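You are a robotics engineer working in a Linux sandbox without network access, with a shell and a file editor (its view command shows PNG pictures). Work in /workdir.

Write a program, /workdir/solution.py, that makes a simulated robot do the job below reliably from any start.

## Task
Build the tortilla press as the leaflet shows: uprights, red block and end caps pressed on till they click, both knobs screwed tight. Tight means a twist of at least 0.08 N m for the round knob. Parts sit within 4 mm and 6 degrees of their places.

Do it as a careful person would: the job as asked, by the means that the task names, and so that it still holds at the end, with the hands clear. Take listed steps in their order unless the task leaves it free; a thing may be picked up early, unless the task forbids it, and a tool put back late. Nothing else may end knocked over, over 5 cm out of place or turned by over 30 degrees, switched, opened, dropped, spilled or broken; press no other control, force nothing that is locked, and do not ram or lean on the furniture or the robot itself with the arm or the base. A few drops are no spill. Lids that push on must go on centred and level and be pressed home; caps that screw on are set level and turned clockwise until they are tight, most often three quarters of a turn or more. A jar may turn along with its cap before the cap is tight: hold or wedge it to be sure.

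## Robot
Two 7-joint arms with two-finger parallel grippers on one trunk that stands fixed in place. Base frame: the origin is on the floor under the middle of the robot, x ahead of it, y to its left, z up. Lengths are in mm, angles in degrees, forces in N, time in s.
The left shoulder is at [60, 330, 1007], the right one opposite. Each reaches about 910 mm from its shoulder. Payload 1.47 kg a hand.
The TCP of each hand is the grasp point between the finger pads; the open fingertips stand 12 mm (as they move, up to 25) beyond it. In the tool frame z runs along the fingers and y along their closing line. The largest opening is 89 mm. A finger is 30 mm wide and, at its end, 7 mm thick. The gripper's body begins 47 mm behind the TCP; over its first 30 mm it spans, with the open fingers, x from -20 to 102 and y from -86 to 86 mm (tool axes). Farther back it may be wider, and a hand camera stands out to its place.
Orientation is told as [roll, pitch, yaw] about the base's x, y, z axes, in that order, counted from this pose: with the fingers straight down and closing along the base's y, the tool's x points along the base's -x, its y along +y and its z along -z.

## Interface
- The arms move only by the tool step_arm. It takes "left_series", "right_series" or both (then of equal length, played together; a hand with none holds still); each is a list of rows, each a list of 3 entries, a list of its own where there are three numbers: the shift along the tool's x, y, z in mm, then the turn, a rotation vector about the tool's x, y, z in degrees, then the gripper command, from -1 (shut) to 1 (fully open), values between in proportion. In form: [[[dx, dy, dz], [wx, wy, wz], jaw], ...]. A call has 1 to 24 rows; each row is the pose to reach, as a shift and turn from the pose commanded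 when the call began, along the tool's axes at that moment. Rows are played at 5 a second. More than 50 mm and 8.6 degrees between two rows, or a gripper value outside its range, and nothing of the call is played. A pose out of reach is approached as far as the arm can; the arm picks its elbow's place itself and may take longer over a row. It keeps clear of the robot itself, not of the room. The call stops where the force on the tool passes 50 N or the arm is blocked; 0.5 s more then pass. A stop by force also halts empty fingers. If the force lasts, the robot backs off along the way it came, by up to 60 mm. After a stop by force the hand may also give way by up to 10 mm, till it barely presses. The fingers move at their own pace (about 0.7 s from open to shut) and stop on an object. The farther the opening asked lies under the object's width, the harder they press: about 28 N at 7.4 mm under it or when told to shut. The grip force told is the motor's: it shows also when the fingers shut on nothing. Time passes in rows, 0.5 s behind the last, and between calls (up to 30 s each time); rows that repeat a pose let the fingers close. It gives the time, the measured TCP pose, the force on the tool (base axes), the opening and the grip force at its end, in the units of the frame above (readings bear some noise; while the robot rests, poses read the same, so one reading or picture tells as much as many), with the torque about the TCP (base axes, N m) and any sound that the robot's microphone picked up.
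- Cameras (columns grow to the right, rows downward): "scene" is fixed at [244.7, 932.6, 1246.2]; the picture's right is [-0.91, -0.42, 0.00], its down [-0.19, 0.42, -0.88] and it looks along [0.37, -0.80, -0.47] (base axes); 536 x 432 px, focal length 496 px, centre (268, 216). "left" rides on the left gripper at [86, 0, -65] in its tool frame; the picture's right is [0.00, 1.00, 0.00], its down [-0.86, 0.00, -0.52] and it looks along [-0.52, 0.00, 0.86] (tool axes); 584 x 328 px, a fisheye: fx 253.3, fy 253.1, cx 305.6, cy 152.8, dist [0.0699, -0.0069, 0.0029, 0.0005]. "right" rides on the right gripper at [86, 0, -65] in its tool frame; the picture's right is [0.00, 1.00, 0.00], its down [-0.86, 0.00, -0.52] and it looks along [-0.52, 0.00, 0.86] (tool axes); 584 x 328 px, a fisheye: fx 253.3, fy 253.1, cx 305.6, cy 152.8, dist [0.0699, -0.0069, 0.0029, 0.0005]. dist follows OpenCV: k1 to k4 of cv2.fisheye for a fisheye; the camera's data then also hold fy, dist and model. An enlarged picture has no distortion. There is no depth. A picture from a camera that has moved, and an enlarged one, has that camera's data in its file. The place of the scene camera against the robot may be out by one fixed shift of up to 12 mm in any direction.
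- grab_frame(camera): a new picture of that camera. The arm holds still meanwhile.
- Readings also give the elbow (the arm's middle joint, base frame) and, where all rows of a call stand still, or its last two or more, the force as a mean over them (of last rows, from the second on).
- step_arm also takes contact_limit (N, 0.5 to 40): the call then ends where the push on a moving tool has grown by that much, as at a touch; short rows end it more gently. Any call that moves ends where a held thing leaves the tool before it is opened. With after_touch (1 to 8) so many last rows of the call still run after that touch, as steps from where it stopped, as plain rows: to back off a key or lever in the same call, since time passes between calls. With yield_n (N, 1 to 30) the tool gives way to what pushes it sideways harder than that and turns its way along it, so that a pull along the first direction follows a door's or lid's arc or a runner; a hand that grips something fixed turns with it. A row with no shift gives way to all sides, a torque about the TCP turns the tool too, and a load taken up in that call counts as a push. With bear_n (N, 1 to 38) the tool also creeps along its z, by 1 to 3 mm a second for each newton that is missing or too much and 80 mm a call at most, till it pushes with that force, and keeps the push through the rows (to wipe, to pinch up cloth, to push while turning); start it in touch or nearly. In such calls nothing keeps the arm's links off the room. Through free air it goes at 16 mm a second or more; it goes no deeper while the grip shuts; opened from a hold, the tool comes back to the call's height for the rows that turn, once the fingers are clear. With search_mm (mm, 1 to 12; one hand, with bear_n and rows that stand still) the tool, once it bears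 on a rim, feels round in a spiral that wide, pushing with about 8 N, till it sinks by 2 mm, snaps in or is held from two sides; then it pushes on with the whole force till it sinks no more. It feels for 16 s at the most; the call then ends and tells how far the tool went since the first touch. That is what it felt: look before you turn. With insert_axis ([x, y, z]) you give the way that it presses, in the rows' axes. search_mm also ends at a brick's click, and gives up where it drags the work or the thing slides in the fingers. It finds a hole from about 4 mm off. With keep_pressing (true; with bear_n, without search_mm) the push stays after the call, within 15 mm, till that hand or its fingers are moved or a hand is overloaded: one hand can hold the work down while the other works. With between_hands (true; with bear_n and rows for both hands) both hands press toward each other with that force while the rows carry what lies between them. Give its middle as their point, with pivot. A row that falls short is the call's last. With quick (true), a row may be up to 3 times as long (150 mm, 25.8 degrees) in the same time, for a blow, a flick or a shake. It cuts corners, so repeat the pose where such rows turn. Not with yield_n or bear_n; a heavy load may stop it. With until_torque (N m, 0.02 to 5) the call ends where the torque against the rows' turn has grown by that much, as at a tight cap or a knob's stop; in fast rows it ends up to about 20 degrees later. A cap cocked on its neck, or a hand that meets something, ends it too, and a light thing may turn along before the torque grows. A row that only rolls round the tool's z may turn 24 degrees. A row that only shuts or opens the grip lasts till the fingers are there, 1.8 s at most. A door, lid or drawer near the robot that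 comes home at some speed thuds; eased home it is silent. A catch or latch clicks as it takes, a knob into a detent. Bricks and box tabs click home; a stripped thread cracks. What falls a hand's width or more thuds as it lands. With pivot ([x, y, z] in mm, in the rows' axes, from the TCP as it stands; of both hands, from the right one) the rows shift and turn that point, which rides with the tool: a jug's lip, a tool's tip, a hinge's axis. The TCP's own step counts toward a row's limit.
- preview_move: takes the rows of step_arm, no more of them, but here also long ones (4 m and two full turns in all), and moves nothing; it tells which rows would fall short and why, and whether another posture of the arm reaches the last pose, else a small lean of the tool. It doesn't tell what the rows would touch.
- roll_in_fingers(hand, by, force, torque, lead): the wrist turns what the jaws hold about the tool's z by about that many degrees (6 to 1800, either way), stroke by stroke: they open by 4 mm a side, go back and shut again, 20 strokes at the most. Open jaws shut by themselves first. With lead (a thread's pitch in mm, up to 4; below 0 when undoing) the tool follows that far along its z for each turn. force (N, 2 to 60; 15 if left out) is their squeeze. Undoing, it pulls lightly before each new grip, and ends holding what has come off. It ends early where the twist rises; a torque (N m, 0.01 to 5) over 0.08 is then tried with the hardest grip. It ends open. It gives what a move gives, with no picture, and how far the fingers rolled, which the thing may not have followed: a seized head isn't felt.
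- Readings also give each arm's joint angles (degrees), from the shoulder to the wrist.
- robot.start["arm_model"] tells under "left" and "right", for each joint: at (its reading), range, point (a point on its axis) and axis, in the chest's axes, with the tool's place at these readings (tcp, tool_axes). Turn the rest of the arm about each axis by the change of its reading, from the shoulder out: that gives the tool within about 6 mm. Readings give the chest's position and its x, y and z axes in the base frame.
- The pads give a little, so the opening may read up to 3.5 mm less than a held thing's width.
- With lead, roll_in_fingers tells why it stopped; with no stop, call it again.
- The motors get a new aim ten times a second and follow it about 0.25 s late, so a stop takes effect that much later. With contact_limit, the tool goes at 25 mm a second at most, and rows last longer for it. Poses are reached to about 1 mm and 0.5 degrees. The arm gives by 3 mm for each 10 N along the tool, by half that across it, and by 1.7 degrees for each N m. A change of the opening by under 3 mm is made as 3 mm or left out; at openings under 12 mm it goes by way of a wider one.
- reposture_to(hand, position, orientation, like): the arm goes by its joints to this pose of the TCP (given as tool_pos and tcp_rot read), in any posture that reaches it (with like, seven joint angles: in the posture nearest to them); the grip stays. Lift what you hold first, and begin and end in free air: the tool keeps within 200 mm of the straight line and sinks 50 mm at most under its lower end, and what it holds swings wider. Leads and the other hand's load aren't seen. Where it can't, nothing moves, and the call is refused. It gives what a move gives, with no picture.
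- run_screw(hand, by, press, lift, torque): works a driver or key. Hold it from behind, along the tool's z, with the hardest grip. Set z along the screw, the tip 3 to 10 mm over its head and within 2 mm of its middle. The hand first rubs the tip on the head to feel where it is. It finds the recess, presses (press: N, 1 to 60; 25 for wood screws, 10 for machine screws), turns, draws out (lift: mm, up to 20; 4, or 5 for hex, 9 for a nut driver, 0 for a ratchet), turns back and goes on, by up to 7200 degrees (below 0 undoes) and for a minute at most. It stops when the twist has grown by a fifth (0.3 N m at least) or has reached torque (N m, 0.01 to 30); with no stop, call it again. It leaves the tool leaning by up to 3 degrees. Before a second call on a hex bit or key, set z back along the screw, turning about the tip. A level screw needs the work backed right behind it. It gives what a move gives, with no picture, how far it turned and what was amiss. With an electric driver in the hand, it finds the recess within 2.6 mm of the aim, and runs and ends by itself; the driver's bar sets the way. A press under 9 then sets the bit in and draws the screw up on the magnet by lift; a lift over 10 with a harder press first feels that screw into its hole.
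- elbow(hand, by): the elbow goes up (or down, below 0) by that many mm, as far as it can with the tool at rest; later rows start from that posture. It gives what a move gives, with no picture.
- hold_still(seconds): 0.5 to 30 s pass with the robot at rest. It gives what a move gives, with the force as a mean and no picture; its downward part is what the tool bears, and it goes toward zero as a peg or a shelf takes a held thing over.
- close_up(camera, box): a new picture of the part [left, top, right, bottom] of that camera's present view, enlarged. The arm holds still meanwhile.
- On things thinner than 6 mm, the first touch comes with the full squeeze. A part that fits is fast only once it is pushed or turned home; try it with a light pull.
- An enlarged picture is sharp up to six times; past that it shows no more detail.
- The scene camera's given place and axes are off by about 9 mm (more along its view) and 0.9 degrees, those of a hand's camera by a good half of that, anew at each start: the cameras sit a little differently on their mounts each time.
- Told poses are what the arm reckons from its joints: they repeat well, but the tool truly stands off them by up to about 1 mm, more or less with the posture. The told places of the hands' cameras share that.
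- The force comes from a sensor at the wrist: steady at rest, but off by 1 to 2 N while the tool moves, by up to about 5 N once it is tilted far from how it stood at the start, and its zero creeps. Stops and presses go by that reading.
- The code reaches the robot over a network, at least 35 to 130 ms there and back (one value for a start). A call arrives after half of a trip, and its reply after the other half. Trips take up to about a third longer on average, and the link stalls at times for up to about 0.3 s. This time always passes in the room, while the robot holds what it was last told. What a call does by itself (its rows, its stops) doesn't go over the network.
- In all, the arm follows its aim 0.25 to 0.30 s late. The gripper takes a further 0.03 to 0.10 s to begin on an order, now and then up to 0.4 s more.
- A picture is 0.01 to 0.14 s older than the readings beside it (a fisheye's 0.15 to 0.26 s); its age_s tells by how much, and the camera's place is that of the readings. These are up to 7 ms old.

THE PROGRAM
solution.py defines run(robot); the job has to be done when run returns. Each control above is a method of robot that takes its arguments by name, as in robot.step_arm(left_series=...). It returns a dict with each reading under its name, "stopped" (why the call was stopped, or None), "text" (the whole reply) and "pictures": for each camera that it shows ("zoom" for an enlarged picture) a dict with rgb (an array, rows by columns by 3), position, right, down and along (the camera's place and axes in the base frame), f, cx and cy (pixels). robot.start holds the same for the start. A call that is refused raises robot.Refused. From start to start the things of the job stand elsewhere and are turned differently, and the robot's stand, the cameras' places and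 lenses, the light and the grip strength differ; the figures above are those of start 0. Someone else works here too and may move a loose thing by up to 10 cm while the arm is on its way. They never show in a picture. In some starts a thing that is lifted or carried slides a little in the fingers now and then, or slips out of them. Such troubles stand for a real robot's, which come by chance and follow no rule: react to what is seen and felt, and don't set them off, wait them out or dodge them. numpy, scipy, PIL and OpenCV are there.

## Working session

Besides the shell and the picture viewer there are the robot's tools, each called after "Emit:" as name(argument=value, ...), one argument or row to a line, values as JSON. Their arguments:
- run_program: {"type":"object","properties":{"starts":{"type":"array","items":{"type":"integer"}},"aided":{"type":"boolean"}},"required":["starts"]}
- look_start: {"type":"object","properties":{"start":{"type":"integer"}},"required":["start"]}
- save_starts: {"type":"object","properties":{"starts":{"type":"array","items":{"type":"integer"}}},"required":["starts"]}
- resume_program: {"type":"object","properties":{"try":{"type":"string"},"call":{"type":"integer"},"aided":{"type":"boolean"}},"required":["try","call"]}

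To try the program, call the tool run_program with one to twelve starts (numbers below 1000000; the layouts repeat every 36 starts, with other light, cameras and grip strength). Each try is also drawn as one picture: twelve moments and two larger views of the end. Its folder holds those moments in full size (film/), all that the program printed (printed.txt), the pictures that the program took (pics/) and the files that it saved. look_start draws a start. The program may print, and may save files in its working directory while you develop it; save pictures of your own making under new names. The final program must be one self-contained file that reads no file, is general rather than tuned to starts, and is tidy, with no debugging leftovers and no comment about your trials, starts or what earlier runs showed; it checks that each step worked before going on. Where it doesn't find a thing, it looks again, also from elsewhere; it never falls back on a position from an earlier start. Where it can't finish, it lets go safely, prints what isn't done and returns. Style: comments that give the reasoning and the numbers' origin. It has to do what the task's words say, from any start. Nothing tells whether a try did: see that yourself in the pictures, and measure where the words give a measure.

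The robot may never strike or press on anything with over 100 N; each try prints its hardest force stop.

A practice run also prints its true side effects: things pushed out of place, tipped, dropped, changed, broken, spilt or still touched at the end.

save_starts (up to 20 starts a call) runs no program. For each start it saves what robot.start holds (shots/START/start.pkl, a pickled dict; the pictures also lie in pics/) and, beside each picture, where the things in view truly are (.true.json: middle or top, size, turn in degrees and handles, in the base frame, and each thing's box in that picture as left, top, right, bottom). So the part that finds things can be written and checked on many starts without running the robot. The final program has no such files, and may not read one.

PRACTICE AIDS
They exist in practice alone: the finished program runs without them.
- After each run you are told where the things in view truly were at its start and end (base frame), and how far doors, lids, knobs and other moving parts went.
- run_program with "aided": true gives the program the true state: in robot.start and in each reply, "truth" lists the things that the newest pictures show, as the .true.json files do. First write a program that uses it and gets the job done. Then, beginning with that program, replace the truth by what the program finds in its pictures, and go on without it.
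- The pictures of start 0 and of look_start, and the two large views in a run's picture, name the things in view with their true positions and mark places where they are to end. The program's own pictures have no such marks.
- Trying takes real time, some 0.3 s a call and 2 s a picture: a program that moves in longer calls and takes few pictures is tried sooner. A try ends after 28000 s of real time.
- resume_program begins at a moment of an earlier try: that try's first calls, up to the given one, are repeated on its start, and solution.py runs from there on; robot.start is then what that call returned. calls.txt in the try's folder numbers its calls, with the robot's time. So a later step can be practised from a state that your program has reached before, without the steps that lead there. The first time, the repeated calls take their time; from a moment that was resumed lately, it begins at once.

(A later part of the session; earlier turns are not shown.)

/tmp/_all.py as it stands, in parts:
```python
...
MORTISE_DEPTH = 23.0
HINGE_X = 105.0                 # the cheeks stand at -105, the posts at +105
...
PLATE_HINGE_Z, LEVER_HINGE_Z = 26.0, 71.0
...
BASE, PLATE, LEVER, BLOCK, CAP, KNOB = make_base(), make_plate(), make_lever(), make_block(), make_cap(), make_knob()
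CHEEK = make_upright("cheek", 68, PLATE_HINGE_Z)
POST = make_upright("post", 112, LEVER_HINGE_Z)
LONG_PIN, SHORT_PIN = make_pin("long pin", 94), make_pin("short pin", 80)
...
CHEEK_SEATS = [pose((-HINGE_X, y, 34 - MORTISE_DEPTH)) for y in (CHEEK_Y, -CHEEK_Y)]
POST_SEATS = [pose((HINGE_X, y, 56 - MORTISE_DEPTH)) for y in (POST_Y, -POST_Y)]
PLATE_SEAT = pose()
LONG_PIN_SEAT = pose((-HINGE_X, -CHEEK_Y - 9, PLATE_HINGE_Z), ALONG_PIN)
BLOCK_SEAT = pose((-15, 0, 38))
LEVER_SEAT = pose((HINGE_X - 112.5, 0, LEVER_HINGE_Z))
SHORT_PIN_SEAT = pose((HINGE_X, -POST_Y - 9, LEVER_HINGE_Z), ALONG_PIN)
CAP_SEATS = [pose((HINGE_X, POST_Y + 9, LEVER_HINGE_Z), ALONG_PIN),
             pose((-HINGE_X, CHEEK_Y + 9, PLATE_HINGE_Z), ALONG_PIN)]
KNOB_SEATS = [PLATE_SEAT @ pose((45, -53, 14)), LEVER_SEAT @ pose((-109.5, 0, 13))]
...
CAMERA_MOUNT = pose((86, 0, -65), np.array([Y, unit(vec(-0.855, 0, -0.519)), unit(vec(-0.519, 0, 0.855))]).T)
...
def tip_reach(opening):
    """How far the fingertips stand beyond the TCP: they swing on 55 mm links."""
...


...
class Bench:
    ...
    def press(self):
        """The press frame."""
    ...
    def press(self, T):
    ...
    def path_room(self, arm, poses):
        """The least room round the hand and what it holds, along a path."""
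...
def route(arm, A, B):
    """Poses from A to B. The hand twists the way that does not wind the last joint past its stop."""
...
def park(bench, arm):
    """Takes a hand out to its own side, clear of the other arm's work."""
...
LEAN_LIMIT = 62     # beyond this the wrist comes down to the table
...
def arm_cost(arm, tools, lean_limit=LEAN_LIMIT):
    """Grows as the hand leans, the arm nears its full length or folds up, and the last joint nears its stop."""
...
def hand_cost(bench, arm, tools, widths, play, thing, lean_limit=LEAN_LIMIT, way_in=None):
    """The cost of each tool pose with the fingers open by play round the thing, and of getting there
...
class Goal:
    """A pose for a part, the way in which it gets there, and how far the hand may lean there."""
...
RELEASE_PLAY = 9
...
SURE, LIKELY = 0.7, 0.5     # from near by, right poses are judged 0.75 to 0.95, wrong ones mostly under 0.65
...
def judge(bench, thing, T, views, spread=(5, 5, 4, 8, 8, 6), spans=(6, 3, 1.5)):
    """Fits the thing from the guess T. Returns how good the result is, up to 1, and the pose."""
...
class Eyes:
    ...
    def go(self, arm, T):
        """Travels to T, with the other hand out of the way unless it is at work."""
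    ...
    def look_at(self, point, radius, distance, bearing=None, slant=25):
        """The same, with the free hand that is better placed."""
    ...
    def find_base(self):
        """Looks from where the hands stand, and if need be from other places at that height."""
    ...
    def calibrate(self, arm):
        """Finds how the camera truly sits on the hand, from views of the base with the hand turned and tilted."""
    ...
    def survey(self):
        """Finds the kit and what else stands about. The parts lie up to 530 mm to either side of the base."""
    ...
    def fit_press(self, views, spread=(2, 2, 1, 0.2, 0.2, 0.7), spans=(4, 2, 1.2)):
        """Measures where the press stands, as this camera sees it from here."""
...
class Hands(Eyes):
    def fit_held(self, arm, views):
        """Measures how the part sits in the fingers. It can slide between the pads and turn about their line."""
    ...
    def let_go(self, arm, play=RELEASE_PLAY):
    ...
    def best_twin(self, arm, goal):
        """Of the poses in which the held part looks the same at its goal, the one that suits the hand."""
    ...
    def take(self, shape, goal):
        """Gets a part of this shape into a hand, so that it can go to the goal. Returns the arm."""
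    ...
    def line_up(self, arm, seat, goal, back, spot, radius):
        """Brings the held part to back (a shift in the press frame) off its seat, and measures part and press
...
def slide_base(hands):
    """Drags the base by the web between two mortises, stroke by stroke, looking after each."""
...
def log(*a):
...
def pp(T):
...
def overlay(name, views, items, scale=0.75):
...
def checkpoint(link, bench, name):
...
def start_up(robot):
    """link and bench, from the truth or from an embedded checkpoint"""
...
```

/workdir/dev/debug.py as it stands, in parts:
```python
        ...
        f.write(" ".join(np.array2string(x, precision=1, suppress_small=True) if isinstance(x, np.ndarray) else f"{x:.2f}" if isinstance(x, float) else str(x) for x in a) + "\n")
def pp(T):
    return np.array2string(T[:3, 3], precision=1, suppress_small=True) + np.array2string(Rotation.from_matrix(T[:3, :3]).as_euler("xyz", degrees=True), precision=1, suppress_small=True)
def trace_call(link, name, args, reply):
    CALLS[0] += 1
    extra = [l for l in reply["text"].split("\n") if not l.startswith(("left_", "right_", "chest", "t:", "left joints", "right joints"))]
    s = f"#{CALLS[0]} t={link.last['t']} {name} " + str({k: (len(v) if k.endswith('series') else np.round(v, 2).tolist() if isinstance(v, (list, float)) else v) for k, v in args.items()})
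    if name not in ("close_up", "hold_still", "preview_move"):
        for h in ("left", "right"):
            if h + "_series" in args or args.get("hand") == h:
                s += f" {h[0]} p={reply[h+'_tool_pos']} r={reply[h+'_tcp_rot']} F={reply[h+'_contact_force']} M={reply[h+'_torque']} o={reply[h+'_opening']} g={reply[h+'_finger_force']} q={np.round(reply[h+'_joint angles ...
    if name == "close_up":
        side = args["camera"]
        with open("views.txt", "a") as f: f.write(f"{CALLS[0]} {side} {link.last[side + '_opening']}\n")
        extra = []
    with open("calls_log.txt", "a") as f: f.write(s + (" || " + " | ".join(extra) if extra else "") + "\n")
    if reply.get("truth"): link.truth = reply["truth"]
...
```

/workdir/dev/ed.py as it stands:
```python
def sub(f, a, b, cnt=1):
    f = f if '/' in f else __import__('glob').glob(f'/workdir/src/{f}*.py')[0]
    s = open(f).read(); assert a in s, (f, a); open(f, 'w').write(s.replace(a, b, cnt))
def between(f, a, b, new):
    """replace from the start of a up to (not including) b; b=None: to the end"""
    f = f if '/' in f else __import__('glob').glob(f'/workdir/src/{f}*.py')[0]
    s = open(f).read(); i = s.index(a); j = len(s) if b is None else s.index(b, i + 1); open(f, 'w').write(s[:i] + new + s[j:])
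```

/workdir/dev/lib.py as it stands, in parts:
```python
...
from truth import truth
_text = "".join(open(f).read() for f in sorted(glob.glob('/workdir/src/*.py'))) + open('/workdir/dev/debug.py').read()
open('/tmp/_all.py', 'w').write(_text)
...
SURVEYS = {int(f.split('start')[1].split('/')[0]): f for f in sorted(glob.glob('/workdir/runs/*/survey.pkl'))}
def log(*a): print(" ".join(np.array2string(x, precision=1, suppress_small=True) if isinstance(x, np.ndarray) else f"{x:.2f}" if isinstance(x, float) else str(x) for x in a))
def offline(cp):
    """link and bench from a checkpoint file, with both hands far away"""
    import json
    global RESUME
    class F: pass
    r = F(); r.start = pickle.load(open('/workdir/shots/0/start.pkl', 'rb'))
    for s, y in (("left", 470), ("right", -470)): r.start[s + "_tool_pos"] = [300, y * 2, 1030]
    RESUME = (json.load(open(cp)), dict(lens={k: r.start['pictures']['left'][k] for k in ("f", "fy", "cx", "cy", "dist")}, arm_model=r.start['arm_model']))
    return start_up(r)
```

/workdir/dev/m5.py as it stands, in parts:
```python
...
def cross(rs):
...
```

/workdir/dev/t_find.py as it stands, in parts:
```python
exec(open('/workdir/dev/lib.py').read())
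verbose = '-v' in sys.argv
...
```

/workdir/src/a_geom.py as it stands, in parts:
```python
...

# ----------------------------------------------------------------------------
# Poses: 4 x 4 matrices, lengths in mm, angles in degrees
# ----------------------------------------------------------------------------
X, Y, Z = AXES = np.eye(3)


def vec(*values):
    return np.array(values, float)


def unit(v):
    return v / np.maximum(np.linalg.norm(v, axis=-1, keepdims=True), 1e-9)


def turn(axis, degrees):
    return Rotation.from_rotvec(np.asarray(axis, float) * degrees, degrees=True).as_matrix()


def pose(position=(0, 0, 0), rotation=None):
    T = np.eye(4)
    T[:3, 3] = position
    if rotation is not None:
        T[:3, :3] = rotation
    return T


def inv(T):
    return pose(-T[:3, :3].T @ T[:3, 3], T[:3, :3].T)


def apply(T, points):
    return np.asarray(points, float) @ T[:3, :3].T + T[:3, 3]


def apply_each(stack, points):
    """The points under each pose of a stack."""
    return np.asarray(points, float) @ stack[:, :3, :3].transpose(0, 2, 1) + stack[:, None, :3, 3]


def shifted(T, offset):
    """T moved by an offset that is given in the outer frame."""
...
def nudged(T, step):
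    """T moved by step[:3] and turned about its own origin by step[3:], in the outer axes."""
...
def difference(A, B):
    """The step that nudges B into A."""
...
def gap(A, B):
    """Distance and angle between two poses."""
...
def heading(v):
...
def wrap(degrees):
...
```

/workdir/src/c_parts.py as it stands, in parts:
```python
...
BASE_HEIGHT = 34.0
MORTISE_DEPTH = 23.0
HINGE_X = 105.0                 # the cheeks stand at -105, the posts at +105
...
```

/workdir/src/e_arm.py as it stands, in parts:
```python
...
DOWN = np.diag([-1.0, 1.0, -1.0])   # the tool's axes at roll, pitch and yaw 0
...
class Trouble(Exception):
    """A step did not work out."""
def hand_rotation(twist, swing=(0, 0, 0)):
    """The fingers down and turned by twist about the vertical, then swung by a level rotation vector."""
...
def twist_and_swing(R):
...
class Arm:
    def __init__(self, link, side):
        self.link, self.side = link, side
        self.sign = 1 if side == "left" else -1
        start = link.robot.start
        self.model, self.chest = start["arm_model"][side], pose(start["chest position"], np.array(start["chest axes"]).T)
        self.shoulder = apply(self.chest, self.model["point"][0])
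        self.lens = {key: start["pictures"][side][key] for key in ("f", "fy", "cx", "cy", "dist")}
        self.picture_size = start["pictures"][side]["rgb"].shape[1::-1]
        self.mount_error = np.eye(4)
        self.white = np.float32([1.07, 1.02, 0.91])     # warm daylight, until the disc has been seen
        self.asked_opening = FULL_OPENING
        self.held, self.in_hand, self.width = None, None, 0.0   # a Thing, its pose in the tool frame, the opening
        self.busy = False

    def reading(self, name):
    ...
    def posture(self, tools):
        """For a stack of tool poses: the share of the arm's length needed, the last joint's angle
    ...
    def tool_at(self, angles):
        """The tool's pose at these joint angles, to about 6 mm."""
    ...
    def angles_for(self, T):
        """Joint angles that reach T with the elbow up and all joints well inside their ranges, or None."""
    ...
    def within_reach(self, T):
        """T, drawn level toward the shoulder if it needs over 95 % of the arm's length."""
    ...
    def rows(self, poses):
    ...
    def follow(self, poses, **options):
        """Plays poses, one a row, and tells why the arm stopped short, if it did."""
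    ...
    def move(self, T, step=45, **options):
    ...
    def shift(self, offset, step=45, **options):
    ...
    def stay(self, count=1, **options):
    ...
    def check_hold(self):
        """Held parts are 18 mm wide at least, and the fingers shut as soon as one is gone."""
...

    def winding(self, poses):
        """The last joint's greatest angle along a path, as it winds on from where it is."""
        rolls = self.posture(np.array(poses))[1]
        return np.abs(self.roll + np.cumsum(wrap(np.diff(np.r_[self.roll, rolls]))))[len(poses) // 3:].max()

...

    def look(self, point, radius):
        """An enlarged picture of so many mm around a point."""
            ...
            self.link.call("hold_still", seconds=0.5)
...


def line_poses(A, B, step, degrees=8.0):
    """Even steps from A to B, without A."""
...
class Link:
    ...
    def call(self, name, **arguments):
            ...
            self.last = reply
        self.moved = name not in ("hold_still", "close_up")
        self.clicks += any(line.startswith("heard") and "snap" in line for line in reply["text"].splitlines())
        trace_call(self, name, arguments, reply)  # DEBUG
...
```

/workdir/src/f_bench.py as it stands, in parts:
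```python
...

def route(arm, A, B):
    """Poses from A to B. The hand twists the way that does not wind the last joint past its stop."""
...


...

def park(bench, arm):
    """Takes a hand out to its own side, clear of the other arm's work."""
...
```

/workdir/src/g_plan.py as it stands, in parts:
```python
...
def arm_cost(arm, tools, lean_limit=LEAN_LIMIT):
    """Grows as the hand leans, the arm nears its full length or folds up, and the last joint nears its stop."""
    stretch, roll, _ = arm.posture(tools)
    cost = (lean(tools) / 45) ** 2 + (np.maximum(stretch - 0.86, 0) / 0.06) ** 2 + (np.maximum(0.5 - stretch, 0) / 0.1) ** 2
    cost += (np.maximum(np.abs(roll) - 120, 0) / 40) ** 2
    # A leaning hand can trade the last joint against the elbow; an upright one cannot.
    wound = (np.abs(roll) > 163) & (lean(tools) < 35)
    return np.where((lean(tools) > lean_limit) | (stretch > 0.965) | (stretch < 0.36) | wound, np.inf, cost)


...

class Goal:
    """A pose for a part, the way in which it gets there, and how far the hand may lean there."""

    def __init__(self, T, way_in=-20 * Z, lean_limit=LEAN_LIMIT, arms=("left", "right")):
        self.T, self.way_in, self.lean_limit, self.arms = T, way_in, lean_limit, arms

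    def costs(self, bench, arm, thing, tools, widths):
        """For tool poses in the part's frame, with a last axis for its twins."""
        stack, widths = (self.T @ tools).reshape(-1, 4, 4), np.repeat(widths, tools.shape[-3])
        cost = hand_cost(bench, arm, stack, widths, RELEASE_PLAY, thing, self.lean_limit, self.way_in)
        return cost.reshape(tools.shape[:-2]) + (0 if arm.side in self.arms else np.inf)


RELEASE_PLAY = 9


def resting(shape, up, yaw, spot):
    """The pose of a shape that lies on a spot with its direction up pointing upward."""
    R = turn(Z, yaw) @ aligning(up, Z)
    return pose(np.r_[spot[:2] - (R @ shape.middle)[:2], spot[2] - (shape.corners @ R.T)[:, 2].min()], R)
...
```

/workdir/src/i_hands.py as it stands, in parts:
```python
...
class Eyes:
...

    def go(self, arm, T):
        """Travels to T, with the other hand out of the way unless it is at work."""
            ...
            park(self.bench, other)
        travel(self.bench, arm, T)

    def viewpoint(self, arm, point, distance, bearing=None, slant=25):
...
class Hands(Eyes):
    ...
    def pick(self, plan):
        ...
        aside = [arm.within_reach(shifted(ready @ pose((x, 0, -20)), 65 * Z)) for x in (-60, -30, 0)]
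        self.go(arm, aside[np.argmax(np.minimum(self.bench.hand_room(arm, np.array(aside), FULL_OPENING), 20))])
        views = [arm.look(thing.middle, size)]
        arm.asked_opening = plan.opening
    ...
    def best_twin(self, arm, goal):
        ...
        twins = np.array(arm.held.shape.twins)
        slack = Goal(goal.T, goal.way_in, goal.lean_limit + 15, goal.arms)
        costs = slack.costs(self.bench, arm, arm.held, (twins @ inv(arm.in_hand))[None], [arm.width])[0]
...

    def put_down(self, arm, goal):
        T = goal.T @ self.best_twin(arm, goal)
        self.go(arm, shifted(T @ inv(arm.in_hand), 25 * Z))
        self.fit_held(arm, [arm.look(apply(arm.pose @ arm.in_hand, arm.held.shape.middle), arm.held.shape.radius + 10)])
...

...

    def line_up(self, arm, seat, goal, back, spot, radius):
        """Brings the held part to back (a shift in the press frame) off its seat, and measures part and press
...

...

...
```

```bash
cd /workdir && python3 - <<'E'
import sys; sys.path.insert(0,'dev')
from ed import *
between('e','    def winding(self, poses):','    def look(','''    def reaches(self, poses):
        """Whether the arm, from its present posture, can follow these poses."""
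        kept = [poses[k] for k in np.unique(np.linspace(0, len(poses) - 1, 24).round().astype(int))]
        return "fall short" not in self.link.call("preview_move", **{self.side + "_series": self.rows(kept)})["text"]

    @property
    def contorted(self):
        """The arm picks its elbow's place as it goes, and in time winds its first and third joints against each other."""
        angles = np.abs(self.reading("joint angles"))
        return angles[0] > 125 or angles[2] > 100 or angles[4] > 135 or self.reading("elbow")[2] < self.shoulder[2]

    def reposture(self, T, angles):
        """Goes to T by the joints, in the posture nearest to the angles; tells whether there was a way."""
        orientation = Rotation.from_matrix(T[:3, :3] @ DOWN).as_euler("xyz", degrees=True).tolist()
        try:
            self.link.call("reposture_to", hand=self.side, position=T[:3, 3].tolist(), orientation=orientation, like=angles.tolist())
        except self.link.robot.Refused:
            log("reposture refused", pp(T), angles)  # DEBUG
            return False
        self.check_hold()
        return True

''')
sub('e','''        self.moved = name not in ("hold_still", "close_up")
''','''        if name != "preview_move":
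            self.moved = name not in ("hold_still", "close_up")
''')
sub('e','''        self.shoulder = apply(''','''        self.shoulder = apply(''')
between('f','def route(arm, A, B):','def park(','''def ways(bench, arm, T):
    """Free paths to T: near by, straight there; else up, across and down, as low as leaves 25 mm of room,
    with the hand twisting the short way round or the long one."""
    start = arm.pose
    distance, turning = gap(T, start)
    straight = line_poses(start, T, 15, 5)
    ends = min(bench.path_room(arm, [start]), bench.path_room(arm, [T]))
    if distance < 160 and turning < 30 and bench.path_room(arm, straight) > min(ends - 1, 20):
        yield line_poses(start, T, 45)
    (twist, swing), (last_twist, last_swing) = twist_and_swing(start[:3, :3]), twist_and_swing(T[:3, :3])
    short = wrap(last_twist - twist)
    # A far move stays 130 mm up, over things that may have been moved or missed.
    lowest = max(start[2, 3], T[2, 3], bench.table + 130 * (distance > 200))
    for by in sorted((short, short - 360 * np.sign(short)), key=lambda by: (abs(arm.roll - by) > 190, abs(by))):
        count = int(max(distance / 40, np.hypot(by, np.linalg.norm(last_swing - swing)) / 7.5) + 1)
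        level = [pose(start[:3, 3] + s * (T - start)[:3, 3], hand_rotation(twist + s * by, swing + s * (last_swing - swing)))
                 for s in np.linspace(0, 1, count + 1)]
        for height in lowest + np.arange(0, 330, 30):
            across = [arm.within_reach(shifted(P, (height - P[2, 3]) * Z)) for P in level]
            if bench.path_room(arm, across) > 25:
                yield line_poses(start, across[0], 45)[:-1] + across + line_poses(across[-1], T, 45)
                break


def unwind(bench, arm, T):
    """Takes the arm by its joints to an easy posture over T. The tool may then sink by 50 mm and stray sideways,
    so this is done well above everything; and in steps, if it would stray too far."""
    def raised(P):
        return arm.within_reach(shifted(P, max(bench.table + 240 - P[2, 3], 0) * Z))

    log("unwind", arm.side, arm.reading("joint angles"), bool(arm.held))  # DEBUG
    easy = arm.angles_for(T)
    if easy is None:
        raise Trouble(f"the {arm.side} arm has no posture for its place")
    arm.move(raised(arm.pose))
    first = arm.reading("joint angles")
    if not arm.reposture(raised(T), easy):
        for angles in np.linspace(first, easy, int(np.abs(easy - first).max() / 45) + 2)[1:]:
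            if bench.path_room(arm, [raised(arm.tool_at(angles))]) > 40:
                arm.reposture(raised(arm.tool_at(angles)), angles)


def travel(bench, arm, T, then=None):
    """Takes the tool to T, in a posture that also lets it go on to a further pose, with some turn to spare."""
    further = [] if then is None else [then @ pose(rotation=turn(Z, spare)) for spare in (0, 5, -5)]
    for unwound in (False, True):
        if unwound:
            unwind(bench, arm, T)
        elif arm.contorted and not arm.held and gap(T, arm.pose)[0] > 160:
            continue
        for poses in ways(bench, arm, T):
            if arm.reaches(poses + further):
                stopped = arm.follow(poses)
                if stopped:
                    raise Trouble(f"the {arm.side} hand was stopped on its way: {stopped}")
                if max(gap(arm.pose, T)) < 6:
                    return
                log("travel: short", gap(arm.pose, T), arm.reading("joint angles"))  # DEBUG
                break
    raise Trouble(f"the {arm.side} hand finds no way to its place")


''')
sub('i','''    def go(self, arm, T):''','''    def go(self, arm, T, then=None):''')
sub('i','''        travel(self.bench, arm, T)
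''','''        travel(self.bench, arm, T, then)
''')
sub('i','''FULL_OPENING), 20))])
''','''FULL_OPENING), 20))], thing.T @ plan.tool)
''')
sub('i','''shifted(T @ inv(arm.in_hand), 25 * Z))''','''shifted(T @ inv(arm.in_hand), 25 * Z), T @ inv(arm.in_hand))''')
between('g','class Goal:','RELEASE_PLAY = 9','''class Goal:
    """A pose for a part, the way in which it gets there, how far the hand may lean there,
    and the point of the part that the hand's camera should see meanwhile."""

    def __init__(self, T, way_in=-20 * Z, lean_limit=LEAN_LIMIT, watch=None):
        self.T, self.way_in, self.lean_limit, self.watch = T, way_in, lean_limit, watch

    def costs(self, bench, arm, thing, tools, widths):
        """For tool poses in the part's frame, with a last axis for its twins."""
        stack, widths = (self.T @ tools).reshape(-1, 4, 4), np.repeat(widths, tools.shape[-3])
        cost = hand_cost(bench, arm, stack, widths, RELEASE_PLAY, thing, self.lean_limit, self.way_in)
        if self.watch is not None:
            sight = np.einsum("nji,nj->ni", stack[:, :3, :3], apply(self.T, self.watch) - stack[:, :3, 3]) - CAMERA_MOUNT[:3, 3]
            off_axis = np.abs(np.degrees(np.arctan2(-sight[:, 0], sight[:, 2])) - 36)     # it sees from 0 to 70 degrees
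            cost += (np.maximum(off_axis - 28, 0) / 5) ** 2
        return cost.reshape(tools.shape[:-2])


''')
sub('i','''slack = Goal(goal.T, goal.way_in, goal.lean_limit + 15, goal.arms)''','''slack = Goal(goal.T, goal.way_in, goal.lean_limit + 15)''')
sub('g','''    cost += (np.maximum(np.abs(roll) - 120, 0) / 40) ** 2
''','''    cost += (np.maximum(np.abs(roll) - 120, 0) / 40) ** 2
    cost += (np.maximum(-arm.sign * wrist[..., 1] - 0.5 * (wrist[..., 0] - 250), 0) / 80) ** 2     # across the trunk
''')
sub('g','stretch, roll, _ = arm.posture(tools)\n    cost =','stretch, roll, wrist = arm.posture(tools)\n    cost =')
between('i','    def line_up(',None,'''    def line_up(self, arm, seat, goal, spot, radius):
        """Brings the held part to the start of its way in, and measures part and press there in the same pictures,
        so that the errors of camera and arm cancel. Returns the tool's pose for the part at its seat."""
        seat = seat @ self.best_twin(arm, goal)

        def tool():
            return self.bench.press @ seat @ inv(arm.in_hand)

        views = []
        for above in (45, 0, 0):
            start = shifted(tool(), above * Z - goal.way_in)
            self.go(arm, arm.within_reach(start) if above else start, tool())
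            views.append(arm.look(apply(self.bench.press, spot) + (above * Z - goal.way_in) / 4, radius))
            before = tool()
            self.fit_held(arm, views[-1:])
            self.fit_press(views)
            if not above and max(gap(tool(), before)) < 2:
                break
        overlay("line up", views, [(t.shape, t.T) for t in self.bench.mounted] + [(arm.held.shape, arm.pose @ arm.in_hand)])  # DEBUG
        return tool()

    def advance(self, arm, tool, way, stops, limit):
        """Goes toward a tool pose along a unit vector, halting so many mm short of it, till the push has grown by
        limit. The arm is off by about 0.5 mm anew after each move, so only half of each error is put right.
        Returns how many mm are left."""
        for short in stops:
            error = difference(arm.pose, tool)
            error[:3] -= (error[:3] @ way) * way
            stopped = arm.move(nudged(shifted(tool, -short * way), error / 2), 1.2, contact_limit=limit)
            log("   advance", short, difference(arm.pose, tool), arm.force, bool(stopped))  # DEBUG
            if stopped:
                break
        return (tool[:3, 3] - arm.pose[:3, 3]) @ way

    def feel_in(self, arm, tool, way):
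        """Lets the held part feel round for the hole on whose rim it has landed."""
        reply = arm.stay(3, bear_n=9, search_mm=3, insert_axis=(arm.pose[:3, :3].T @ way).tolist())
        log("   feel in", reply["stopped"], difference(arm.pose, tool), arm.force)  # DEBUG
        arm.check_hold()
        return (tool[:3, 3] - arm.pose[:3, 3]) @ way

    def press_home(self, top):
        """Presses with shut fingertips on a point of the press, given in its frame, till it clicks."""
        bench, clicks = self.bench, self.link.clicks
        tools = np.array([bench.press @ pose(top + tip_reach(0) * Z, hand_rotation(twist)) for twist in (0, 180)])
        costs = [np.minimum(arm_cost(arm, tools), 99) + [max(gap(T, arm.pose)) / 100 for T in tools] for arm in self.arms]
        a, k = np.unravel_index(np.argmin(costs), (2, 2))
        arm, tool = self.arms[a], tools[k]
        arm.asked_opening = 0
        self.go(arm, shifted(tool, 28 * Z), tool)
        if self.advance(arm, tool, -Z, (12, -4), 4) < 14:
            for force in (14, 26, 38):      # push fits take up to about 35 N
                if self.link.clicks == clicks:
                    arm.stay(5, bear_n=force)
                    log("   bear", force, difference(arm.pose, tool), arm.force, self.link.clicks - clicks)  # DEBUG
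        arm.move(shifted(tool, 35 * Z))

    def measure(self, thing, spot, radius, bearings):
        """Looks at a part on the press from the given sides of it. Returns the part's pose in the press frame."""
        bench = self.bench
        views = [self.look_at(apply(bench.press, spot), radius, 120 + radius, heading(bench.press[:3, 0]) + bearing, 35)
                 for bearing in bearings]
        self.fit_press(views)
        quality, T = judge(bench, thing, thing.T, views, (3, 3, 3, 2, 2, 2), (5, 2.5, 1.2))
        log("  measure", thing.shape.name, quality, pp(inv(bench.press) @ T))  # DEBUG
        overlay("measure", views, [(t.shape, t.T) for t in bench.mounted] + [(thing.shape, T)])  # DEBUG
        if quality < LIKELY:
            raise Trouble(f"the {thing.shape.name} is not where it was put")
        thing.T = T
        return inv(bench.press) @ T
''')
sub('c','MORTISE_DEPTH = 23.0','MORTISE_DEPTH = 22.0')
open('src/k_job.py','w').write('''

# ----------------------------------------------------------------------------
# The steps of the leaflet
# ----------------------------------------------------------------------------
class Builder(Hands):
    def fetch(self, shape, seat, way, lean_limit, tip, radius):
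        """Takes a part and lines it up before its seat. way: how it goes in, in the press frame;
        tip: its point that leads. Returns the arm, the tool's pose at the seat, and the way's direction."""
        def goal():
            return Goal(self.bench.press @ seat, self.bench.press[:3, :3] @ way, lean_limit, tip)

        holding = [arm for arm in self.arms if arm.held]
        arm = holding[0] if holding else self.take(shape, goal())
        checkpoint(self.link, self.bench, "taken " + shape.name)  # DEBUG
        tool = self.line_up(arm, seat, goal(), apply(seat, tip) - way, radius)
        return arm, tool, unit(goal().way_in)

    def mount(self, thing, seat):
        thing.seat, thing.T = seat, self.bench.press @ seat

    def push_on(self, shape, seat, depth, enough, tip):
        """Sets an upright or the block depth mm into its hole; let go after enough mm, it drops the rest of the way."""
        clicks = self.link.clicks
        arm, tool, way = self.fetch(shape, shifted(seat, (depth - enough) * Z), -(enough + 7) * Z, 55, tip, 60)
        left = self.advance(arm, tool, way, (enough + 3.5, enough + 1.5, enough - 3, 0), 5)
        if left > enough - 4:
            left = self.feel_in(arm, tool, way)
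        if left > enough - 4:
            arm.shift(10 * Z)
            raise Trouble(f"the {shape.name} does not go into its hole")
        thing = arm.held
        self.let_go(arm)
        self.mount(thing, seat)
        self.press_home(apply(seat, shape.corners[:, 2].max() * Z))
        if self.link.clicks == clicks:
            raise Trouble(f"the {shape.name} did not click")

    def upright(self, shape, seat):
        self.push_on(shape, seat, MORTISE_DEPTH, 12, shape.corners[:, 2].min() * Z)

    def block(self):
        self.push_on(BLOCK, BLOCK_SEAT, 13, 11, vec(0, 0, -13))

    def lay(self, shape, seat, hinge):
        """Lays the plate or the lever between its uprights, whose tops it meets 32 mm over its seat."""
        arm, tool, way = self.fetch(shape, seat, -40 * Z, 16, hinge, 110)
        left = self.advance(arm, tool, way, (36, 33, 27, 16, 6, 2.5, -3), 5)
        if left > 4:
            arm.move(shifted(tool, 40 * Z), 10)
            raise Trouble(f"the {shape.name} does not go between the uprights")
        thing = arm.held
        self.let_go(arm)
        found = self.measure(thing, apply(seat, hinge * (0.8, 1, 1)), 80, (-90, 90))
        log("hinge off by", apply(found, hinge) - apply(seat, hinge))  # DEBUG
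        self.mount(thing, seat)

    def pin(self, shape, seat):
        length = shape.corners[:, 2].max()
        arm, tool, way = self.fetch(shape, seat, (length + 7) * Y, 35, length * Z, 60)
        left = self.advance(arm, tool, way, (length + 4, length + 1.5, length - 4, *np.arange(length - 14, 4, -12), -1), 5)
        if left > 3:
            raise Trouble(f"the {shape.name} does not go through")
        thing = arm.held
        self.let_go(arm)
        self.mount(thing, seat)

    def pusher(self, arm, point, way):
        """A pose in which the edge of the shut fingertips meets a point, to push it along a level way."""
        R = turn(np.cross(way, Z), 15) @ hand_rotation(heading(way))
        return pose(point - R @ vec(-15, 0, tip_reach(0) - 4), R)

    def cap(self, seat, pin_seat):
        bench, clicks = self.bench, self.link.clicks
        arm, tool, way = self.fetch(CAP, seat, -19 * Y, 35, vec(0, 0, 0), 45)
        other = arm.other
        arm.busy = True
        backing = self.pusher(other, apply(bench.press @ pin_seat, -16 * Z), -way)
        other.asked_opening = 0
        self.go(other, shifted(backing, 12 * way), backing)
        self.advance(other, backing, -way, (6, -2), 2.5)
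        left = self.advance(arm, tool, way, (16, 13.5, 9, 4, -2), 4)
        for _ in range(12):
            if self.link.clicks > clicks or abs(arm.force @ way) > 40:
                break
            self.link.call("step_arm", **{hand.side + "_series": hand.rows([shifted(hand.pose, 0.8 * along)] * 2)
                                          for hand, along in ((arm, way), (other, -way))})
            log("   squeeze", difference(arm.pose, tool), arm.force, difference(other.pose, backing), other.force, self.link.clicks - clicks)  # DEBUG
        self.link.call("step_arm", **{hand.side + "_series": hand.rows([shifted(hand.pose, -abs(hand.force @ way) * 0.15 * along)])
                                      for hand, along in ((arm, way), (other, -way))})
        thing, arm.busy = arm.held, False
        other.shift(10 * way + 10 * Z)
        self.let_go(arm)
        self.mount(thing, seat)
        if self.link.clicks == clicks:
            raise Trouble("the cap did not click")

    def knob(self, seat):
        arm, tool, way = self.fetch(KNOB, seat, -18 * Z, 3, vec(0, 0, 0), 45)
        self.advance(arm, tool, way, (15, 12.5, 8, 0), 4)
        checkpoint(self.link, self.bench, "knob set")  # DEBUG
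        reply = self.link.call("roll_in_fingers", hand=arm.side, by=720, torque=0.15, lead=1.0)
        log(reply["text"][-600:], difference(arm.pose, tool))  # DEBUG
        thing = arm.held
        self.let_go(arm)
        self.mount(thing, seat)

    def steps(self):
        return ([(f"a {shape.name}", self.upright, shape, seat) for shape, seats in ((CHEEK, CHEEK_SEATS), (POST, POST_SEATS)) for seat in seats]
                + [("the plate", self.lay, PLATE, PLATE_SEAT, vec(-HINGE_X, 0, PLATE_HINGE_Z)),
                   ("the long pin", self.pin, LONG_PIN, LONG_PIN_SEAT),
                   ("the red block", self.block),
                   ("the lever", self.lay, LEVER, LEVER_SEAT, vec(112.5, 0, 0)),
                   ("the short pin", self.pin, SHORT_PIN, SHORT_PIN_SEAT),
                   ("the short pin's cap", self.cap, CAP_SEATS[0], SHORT_PIN_SEAT),
                   ("the long pin's cap", self.cap, CAP_SEATS[1], LONG_PIN_SEAT),
                   ("the lever's knob", self.knob, KNOB_SEATS[1]),
                   ("the plate's knob", self.knob, KNOB_SEATS[0])])
''')
E
cat > dev/x2.py <<'E'
def run(robot):
  try:
    link, bench = start_up(robot)
    if bench is None:
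        bench = Bench(); hands = Builder(link, bench)
        hands.find_base()
        for arm in link.arms: hands.calibrate(arm)
        hands.survey()
        checkpoint(link, bench, "surveyed")
        slide_base(hands)
        checkpoint(link, bench, "base")
    else:
        hands = Builder(link, bench); hands.centre = bench.press[:3, 3]
        for t in bench.mounted:
            for s in CHEEK_SEATS + POST_SEATS:
                if t.shape in (CHEEK, POST) and gap(s, t.seat)[0] < 4: t.seat = s
    for name, step, *args in hands.steps()[len(bench.mounted) - 1:]:
        log("=====", name)
        step(*args)
        checkpoint(link, bench, name.replace("'", ""))
  except Exception: log(traceback.format_exc(limit=-2))
E
python3 dev/build.py dev/x2.py
```

```text
2083 lines
```

Emit:
run_program(
  starts=[5,7,12,6],
)

```text
start 5: the program ran to its end; ended at 158 s after 125 calls; force stops 0; side effects: none; picture: runs/017_start5/film.png
truly, at the start (base frame, mm): press base middle [545.0, -38.0, 757.0], turned -5.0 degrees; press plate middle [654.0, 387.0, 769.0], turned -30.0 degrees; press lever middle [489.0, -454.0, 768.0], turned 162.0 degrees; long pin middle [558.0, -312.0, 760.0], turned -92.0 degrees; short pin middle [549.0, -366.0, 760.0], turned -92.0 degrees; short cheek middle [366.0, 327.0, 756.0], turned -1.0 degrees; short cheek middle [455.0, 345.0, 759.0], turned 171.0 degrees; tall post middle [786.0, -409.0, 749.0], turned 75.0 degrees; tall post middle [775.0, -355.0, 749.0], turned 80.0 degrees; pressure block middle [630.0, 198.0, 769.0], turned 0.0 degrees; red end cap middle [433.0, -307.0, 760.0], turned -92.0 degrees; red end cap middle [431.0, -361.0, 760.0], turned -92.0 degrees; round knob middle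 [522.0, 218.0, 766.0], turned 75.0 degrees; round knob middle [713.0, 217.0, 757.0], turned 89.0 degrees; press plate board middle [540.0, 285.0, 750.0], turned -90.0 degrees; cork rest middle [630.0, 198.0, 758.0], turned -90.0 degrees
truly, at the end (base frame, mm): press base middle [502.0, -106.0, 757.0], turned -5.0 degrees; press plate middle [654.0, 387.0, 769.0], turned -30.0 degrees; press lever middle [489.0, -454.0, 768.0], turned 162.0 degrees; long pin middle [558.0, -312.0, 760.0], turned -92.0 degrees; short pin middle [549.0, -366.0, 760.0], turned -92.0 degrees; short cheek middle [366.0, 327.0, 756.0], turned -1.0 degrees; short cheek middle [455.0, 345.0, 759.0], turned 171.0 degrees; tall post middle [786.0, -409.0, 749.0], turned 75.0 degrees; tall post middle [775.0, -355.0, 749.0], turned 80.0 degrees; pressure block middle [630.0, 198.0, 769.0], turned 0.0 degrees; red end cap middle [433.0, -307.0, 760.0], turned -92.0 degrees; red end cap middle [431.0, -361.0, 760.0], turned -92.0 degrees; round knob middle [522.0, 218.0, 766.0], turned 75.0 degrees; round knob middle [713.0, 217.0, 757.0], turned 89.0 degrees; cork rest middle [630.0, 198.0, 758.0], turned -90.0 degrees; press plate board middle [540.0, 285.0, 750.0], turned -90.0 degrees

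start 7: the program ran to its end; ended at 828 s after 547 calls; force stops 0; side effects: press hinge pin is still touched; picture: runs/017_start7/film.png
truly, at the start (base frame, mm): press base middle [640.0, 4.0, 757.0], turned 75.0 degrees; press plate middle [707.0, 443.0, 769.0], turned -179.0 degrees; press lever middle [599.0, -425.0, 768.0], turned 166.0 degrees; long pin middle [643.0, -267.0, 760.0], turned -90.0 degrees; short pin middle [637.0, -321.0, 760.0], turned -90.0 degrees; short cheek middle [725.0, 322.0, 759.0], turned 148.0 degrees; short cheek middle [487.0, 255.0, 759.0], turned -108.0 degrees; tall post middle [833.0, -278.0, 755.0], turned 132.0 degrees; tall post middle [772.0, -201.0, 749.0], turned -105.0 degrees; pressure block middle [730.0, 248.0, 769.0], turned 0.0 degrees; red end cap middle [518.0, -267.0, 760.0], turned -90.0 degrees; red end cap middle [519.0, -321.0, 760.0], turned -90.0 degrees; round knob middle [480.0, 317.0, 766.0], turned -150.0 degrees; round knob middle [560.0, 474.0, 756.0], turned -70.0 degrees; press plate board middle [640.0, 335.0, 750.0], turned -90.0 degrees; press lever board middle [635.0, -355.0, 750.0], turned -90.0 degrees
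truly, at the end (base frame, mm): press base middle [567.0, -18.0, 757.0], turned -84.0 degrees; press plate middle [564.0, 6.0, 793.0], turned -84.0 degrees; press lever middle [599.0, -425.0, 768.0], turned 166.0 degrees; long pin middle [461.0, 75.0, 799.0], turned -83.0 degrees; short pin middle [637.0, -321.0, 760.0], turned -90.0 degrees; short cheek middle [524.0, 83.0, 786.0], turned 96.0 degrees; short cheek middle [587.0, 90.0, 786.0], turned 96.0 degrees; tall post middle [554.0, -125.0, 808.0], turned 97.0 degrees; tall post middle [604.0, -119.0, 808.0], turned 96.0 degrees; pressure block middle [730.0, 248.0, 769.0], turned 0.0 degrees; red end cap middle [518.0, -267.0, 760.0], turned -90.0 degrees; red end cap middle [519.0, -321.0, 760.0], turned -90.0 degrees; round knob middle [480.0, 317.0, 766.0], turned -150.0 degrees; round knob middle [560.0, 474.0, 756.0], turned -70.0 degrees; press plate board middle [640.0, 335.0, 750.0], turned -90.0 degrees; cork rest middle [730.0, 248.0, 758.0], turned -90.0 degrees

start 12: the program ran to its end; ended at 212 s after 140 calls; force stops 0; side effects: none; picture: runs/017_start12/film.png
truly, at the start (base frame, mm): press base middle [606.0, 17.0, 757.0], turned -177.0 degrees; press plate middle [665.0, 443.0, 769.0], turned 172.0 degrees; press lever middle [551.0, -462.0, 768.0], turned 89.0 degrees; long pin middle [587.0, -246.0, 760.0], turned -89.0 degrees; short pin middle [580.0, -300.0, 760.0], turned -89.0 degrees; short cheek middle [542.0, 246.0, 759.0], turned -112.0 degrees; short cheek middle [416.0, 381.0, 756.0], turned 0.0 degrees; tall post middle [668.0, -305.0, 759.0], turned -171.0 degrees; tall post middle [818.0, -300.0, 749.0], turned -17.0 degrees; pressure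 block middle [680.0, 248.0, 769.0], turned 0.0 degrees; red end cap middle [462.0, -247.0, 760.0], turned -89.0 degrees; red end cap middle [462.0, -301.0, 760.0], turned -89.0 degrees; round knob middle [452.0, 247.0, 766.0], turned -46.0 degrees; round knob middle [498.0, 318.0, 766.0], turned 170.0 degrees; press lever board middle [579.0, -334.0, 750.0], turned -89.0 degrees; press plate board middle [590.0, 335.0, 750.0], turned -90.0 degrees
truly, at the end (base frame, mm): press base middle [528.0, -18.0, 757.0], turned -91.0 degrees; press plate middle [665.0, 443.0, 769.0], turned 172.0 degrees; press lever middle [551.0, -462.0, 768.0], turned 89.0 degrees; long pin middle [587.0, -246.0, 760.0], turned -89.0 degrees; short pin middle [580.0, -300.0, 760.0], turned -89.0 degrees; short cheek middle [533.0, 247.0, 759.0], turned -140.0 degrees; short cheek middle [416.0, 381.0, 756.0], turned 0.0 degrees; tall post middle [668.0, -305.0, 759.0], turned -171.0 degrees; tall post middle [818.0, -300.0, 749.0], turned -17.0 degrees; pressure block middle [680.0, 248.0, 769.0], turned 0.0 degrees; red end cap middle [462.0, -247.0, 760.0], turned -89.0 degrees; red end cap middle [462.0, -301.0, 760.0], turned -89.0 degrees; round knob middle [452.0, 247.0, 766.0], turned -45.0 degrees; round knob middle [498.0, 318.0, 766.0], turned 170.0 degrees; press plate board middle [590.0, 335.0, 750.0], turned -90.0 degrees; cork rest middle [680.0, 248.0, 758.0], turned -90.0 degrees

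start 6: the program ran to its end; ended at 323 s after 225 calls; force stops 0; side effects: none; picture: runs/017_start6/film.png
truly, at the start (base frame, mm): press base middle [508.0, -137.0, 757.0], turned -84.0 degrees; press plate middle [691.0, 267.0, 769.0], turned -180.0 degrees; press lever middle [577.0, -642.0, 766.0], turned -91.0 degrees; long pin middle [549.0, -397.0, 760.0], turned -90.0 degrees; short pin middle [542.0, -451.0, 760.0], turned -90.0 degrees; short cheek middle [460.0, 328.0, 755.0], turned 161.0 degrees; short cheek middle [544.0, 207.0, 759.0], turned -172.0 degrees; tall post middle [709.0, -317.0, 752.0], turned -118.0 degrees; tall post middle [765.0, -476.0, 749.0], turned -14.0 degrees; pressure block middle [630.0, 98.0, 769.0], turned 0.0 degrees; red end cap middle [424.0, -397.0, 760.0], turned -90.0 degrees; red end cap middle [424.0, -451.0, 760.0], turned -90.0 degrees; round knob middle [380.0, 176.0, 766.0], turned -37.0 degrees; round knob middle [520.0, 97.0, 766.0], turned 90.0 degrees; press plate board middle [540.0, 185.0, 750.0], turned -90.0 degrees; cork rest middle [630.0, 98.0, 758.0], turned -90.0 degrees
truly, at the end (base frame, mm): press base middle [525.0, -122.0, 757.0], turned -91.0 degrees; press plate middle [691.0, 267.0, 769.0], turned -180.0 degrees; press lever middle [577.0, -642.0, 766.0], turned -91.0 degrees; long pin middle [549.0, -397.0, 760.0], turned -90.0 degrees; short pin middle [542.0, -451.0, 760.0], turned -90.0 degrees; short cheek middle [559.0, -18.0, 786.0], turned 89.0 degrees; short cheek middle [491.0, -17.0, 802.0], turned 89.0 degrees; tall post middle [709.0, -317.0, 752.0], turned -118.0 degrees; tall post middle [765.0, -476.0, 749.0], turned -14.0 degrees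; pressure block middle [630.0, 98.0, 769.0], turned 0.0 degrees; red end cap middle [424.0, -397.0, 760.0], turned -90.0 degrees; red end cap middle [424.0, -451.0, 760.0], turned -90.0 degrees; round knob middle [380.0, 176.0, 766.0], turned -37.0 degrees; round knob middle [520.0, 97.0, 766.0], turned 90.0 degrees; cork rest middle [630.0, 98.0, 758.0], turned -90.0 degrees; press plate board middle [540.0, 185.0, 750.0], turned -90.0 degrees
```

```bash
cd /workdir && python3 - <<'E'
import sys; sys.path.insert(0,'dev')
from ed import *
between('dev/debug.py','def log(*a):','def pp(','''def fmt(x):
    if isinstance(x, np.ndarray): return "[" + " ".join(f"{v:.1f}".replace("-0.0", "0").replace(".0", "") for v in x.ravel()) + "]"
    if isinstance(x, (tuple, list)): return "(" + " ".join(map(fmt, x)) + ")"
    return f"{x:.2f}" if isinstance(x, (float, np.floating)) else str(x)
def log(*a):
    with open("log.txt", "a") as f: f.write(" ".join(map(fmt, a)) + "\\n")
''')
between('dev/debug.py','def pp(','def trace_call','''def pp(T):
    return fmt(T[:3, 3]) + fmt(Rotation.from_matrix(T[:3, :3]).as_euler("xyz", degrees=True))
''')
s=open('dev/lib.py').read(); i=s.index('def log('); j=s.index('def offline'); open('dev/lib.py','w').write(s[:i]+'def log(*a): print(" ".join(map(fmt, a)))\n'+s[j:])
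E
cat > dev/lg <<'E'
#!/bin/bash
# lg RUN START [N]: tail of the log
grep -v "^search [a-z ]* *[[(]\|^ *[~^]*$" /workdir/runs/$1_start$2/log.txt | sed 's/np.float64//g; s/\([0-9]\.[0-9][0-9]\)[0-9]*/\1/g; s/  */ /g' | tail -${3:-20} | cut -c1-${4:-190}
E
chmod +x dev/lg; for s in 5 12 6; do echo "-- $s"; dev/lg 017 $s 17; done; echo; dev/lg 017 7 32
```

```text
-- 5
calibrate right [544.3 -36.7 775.5][ 0.1 0.1 -5. ] [(0.89), (0.58)] [-1.28, -0.27, -5.55, -0.03, -0.41, -0.6]
== checkpoint 72 surveyed t = 75.70
work place [530. -20. 775.5][ 0. 0. -90.]
unwind left [ 130.1 -26. -101.6 103.5 -36.7 60.6 39.6] False
 press [ 1.4 -1.2 -0. -0.1 -0.1 -0.5] 0.05
 press [-0.8 -1.6 -0.2 -0.1 -0.1 -0.8] 0.05
 press [ 1.4 -2.5 -0.1 -0.1 -0.1 -0.3] 0.07
 press [-0.9 -3.3 0. -0.1 -0.1 -3.3] 0.08
 press [-0.7 -2.1 -0.1 -0.1 -0.1 -1.1] 0.05
 press [ 1.2 -1. -0.1 -0.1 -0.1 0. ] 0.07
 press [-0.2 -1.1 -0.1 -0.1 -0.1 0.2] 0.05
Traceback (most recent call last):
 File "solution.py", line 2072, in run
 slide_base(hands)
 File "solution.py", line 1834, in slide_base
 raise Trouble("the base could not be set straight")
<run_path>.Trouble: the base could not be set straight
-- 12
drag left 3 3 None 45.20 [ 0.1 -0.3 -5.4]
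base at [527.1 -18.5 773.6][ -0.1 -0.1 -90.8] 0.94
== checkpoint 106 base t = 166.10
===== a cheek
inspect cheek 2 0.89 [415.6 380.7 754.8][ 90.6 -23.6 -0.7] ((2.16), (4.10))
inspect cheek 2 0.80 [542.4 245.6 758.5][ 89.8 -1.2 -112.1] ((1.25), (2.36))
plan cheek left 5.53 [522.8 254. 780. ][178.2 -44.8 -20.8] 52.00 True
 pick fit 0.89 [ 0.4 -1.6 -0.5 0.7 -0.7 0.2]
 grip 36.00 36 [ 0. -0.4 0.3 0.1 -0.2 0.5]
== checkpoint 137 taken cheek t = 210.90
unwind left [ -94.2 -22.8 106.5 145. 133. 28.9 -125.8] True
Traceback (most recent call last):
 File "solution.py", line 739, in follow
 self.check_hold()
 File "solution.py", line 762, in check_hold
 raise Trouble(f"the {thing.shape.name} slipped out of the fingers")
<run_path>.Trouble: the cheek slipped out of the fingers
-- 6
 held [-0.1 -0.4 -0.2 0.1 -1.2 -0.1] 0.92
 press [ 1.4 0. -0.3 0.1 0.1 0.2] 0.86
 held [-1.4 0. 2.4 0. 5.8 -0.1] 0.89
 press [ 0. 0. 0. -0.1 -0.1 -0. ] 0.84
 held [ 0.2 0.2 -1.5 0.3 -1.2 -0. ] 0.89
 press [-0.1 0. 0. 0. -0. 0. ] 0.84
 advance 15.50 [-0.5 -0.2 15.4 -0.1 -1. -0. ] [-0.5 -0.5 -0.5] False
 advance 13.50 [-0.6 0.2 13.3 0.2 -0.6 -0. ] [-0.2 -0.2 -0.2] False
 advance 9 [ 0.5 0.2 9.2 -0.1 -0.1 -0. ] [ 0.4 -0.2 0.1] False
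 advance 0 [ 0.7 0. 6.8 -0.1 -0.1 -0.1] [ 1.3 -0.7 -0.2] True
 advance 12 [ 0.6 -0.5 15.7 -0.1 0. 0. ] [-0.1 0.2 0.1] True
Traceback (most recent call last):
 File "solution.py", line 1874, in upright
 self.push_on(shape, seat, MORTISE_DEPTH, 12, shape.corners[:, 2].min() * Z)
 File "solution.py", line 1871, in push_on
 raise Trouble(f"the {shape.name} did not click")
<run_path>.Trouble: the cheek did not click

 advance 6 [ 0.2 0.4 6.2 0.1 -0. 0.2] [-0.4 -0.7 -3.9] False
 advance 2.50 [-0.4 -0.5 3.6 -0.1 -0.1 -0.3] [-0.7 -0.6 -2.3] False
 advance -3 [-0.4 -0.5 3.5 -0. 0.1 -0.3] [-0.5 -0.9 -2.3] True
unwind left [ 29.3 45. 14.6 70.6 -21.1 77.6 144. ] False
 press [ 0.7 -0.8 1.7 0.2 -0. -0.1] 0.71
 measure plate 0.59 [-1.2 -0.9 0.6][-0.3 -0.1 -0.1]
hinge off by [-1.2 -0.6 0.4]
== checkpoint 501 the plate t = 771.20
===== the long pin
unwind right [ 6.1 -33.2 -24.4 133.7 -13.4 77. -71.5] False
unwind right [-10.1 20.8 13.9 112.5 8.6 36.3 130.9] False
inspect long pin 2 0.71 [ 604.1 -267.6 760.3][ 99.9 -88.6 80.2] ((0.30), (2.11))
plan long pin right 11.47 [ 577.7 -267.1 782.1][178.5 -29.8 0.8] 36.00 True
 pick fit 0.68 [ 0.8 0.3 -2.1 3.9 -1.5 -1.1]
 grip 19.90 20 [-0.8 -0.1 0.6 -0.1 -0. 0.1]
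== checkpoint 531 taken long pin t = 811.50
 held [ 11.7 -0.1 3.1 -0.1 -11.5 0.2] 0.64
 press [ 1.6 0.5 -0.5 -0.1 -0.1 -0. ] 0.73
 held [ 0.3 -0.1 -3.7 0. -0.6 -0. ] 0.66
 press [-0.4 0. 0.8 -0. -0. 0.1] 0.66
 held [ 0. -0.4 -1.9 0.1 0.1 -0.1] 0.68
 press [-0.1 -0. 0.5 -0. -0.1 -0.1] 0.62
 advance 98.00 [-97.7 -11.1 0.3 0.2 -0. 0.2] [-1.1 -0.4 -0.6] False
 advance 95.50 [-94.7 -10.9 -0.3 0.2 -0. -0.2] [-1.1 -0.3 -0.4] False
 advance 90.00 [-89.3 -10. -0. -0.2 0.3 -0.2] [-0.9 -0.2 -0.6] False
 advance 80.00 [-84.7 -10. -0.5 -0.2 0.1 0.1] [-1.6 -0.3 -0.7] True
Traceback (most recent call last):
 File "solution.py", line 2081, in run
 step(*args)
 File "solution.py", line 1897, in pin
 raise Trouble(f"the {shape.name} does not go through")
<run_path>.Trouble: the long pin does not go through
```

```bash
cd /workdir && tail -4 runs/017_start12/calls_log.txt | cut -c1-400; ls runs/017_start7/ov_5* runs/017_start7/ov_4[89]* runs/017_start6/ov_2*; cat > dev/st.py <<'E'
import sys
from PIL import Image
# st.py maxwidth files... : packs pictures into rows -> /tmp/m.jpg
W = int(sys.argv[1]); ims = [Image.open(f).convert("RGB") for f in sys.argv[2:]]
x = y = h = 0; pos = []
for i in ims:
    if x and x + i.width > W: x, y, h = 0, y + h, 0
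    pos.append((x, y)); x += i.width; h = max(h, i.height)
M = Image.new("RGB", (max(p[0] + i.width for p, i in zip(pos, ims)), y + h))
for p, i in zip(pos, ims): M.paste(i, p)
M.save("/tmp/m.jpg", quality=90)
E
python3 dev/st.py 1760 runs/017_start7/ov_5*pick*.jpg runs/017_start7/ov_5*held*.jpg runs/017_start7/ov_5*line*.jpg runs/017_start7/ov_*measure.jpg $(ls runs/017_start7/ov_4*line*.jpg | tail -1)
```

```text
#137 t=210.9 step_arm {'left_series': 3} l p=[522.6, 252.1, 819.6] r=[0.4, 45.3, 158.9] F=[0.2, -0.1, 0.0] M=[0.08, 0.11, 0.07] o=36.0 g=0.1 q=[-94, -23, 106, 145, 133, 29, -126]
#138 t=210.9 preview_move {'left_series': 24} || left hand would fall short: row 20, 21, 22, 23, 24 (row 20: joint 2, 7 at its end (1 is at the shoulder); short by 1.0 mm and 37.0 degrees; another posture of the arm reaches the last pose)
#139 t=210.9 preview_move {'left_series': 24} || left hand would fall short: row 17, 18, 19, 20, 21, 22, 23, 24 (row 17: the arm would meet the robot's body; short by 3.0 mm and 3.0 degrees; another posture of the arm reaches the last pose)
#140 t=212.0 step_arm {'left_series': 4} l p=[522.9, 251.4, 829.8] r=[0.4, 45.3, 158.8] F=[-0.1, -0.6, 0.2] M=[0.13, 0.11, 0.12] o=0.0 g=22.0 q=[-92, -20, 104, 145, 131, 26, -125] || stopped in row 1 (left hand): the held thing left the tool; the commanded pose is now the measured one
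runs/017_start6/ov_206_held_cheek.jpg
runs/017_start6/ov_210_held_cheek.jpg
runs/017_start6/ov_214_held_cheek.jpg
runs/017_start6/ov_214_line_up.jpg
runs/017_start7/ov_501_measure.jpg
runs/017_start7/ov_519_inspect_long_pin.jpg
runs/017_start7/ov_527_pick_long_pin.jpg
runs/017_start7/ov_535_held_long_pin.jpg
runs/017_start7/ov_539_held_long_pin.jpg
runs/017_start7/ov_543_held_long_pin.jpg
runs/017_start7/ov_543_line_up.jpgls: cannot access 'runs/017_start7/ov_4[89]*': No such file or directory
```

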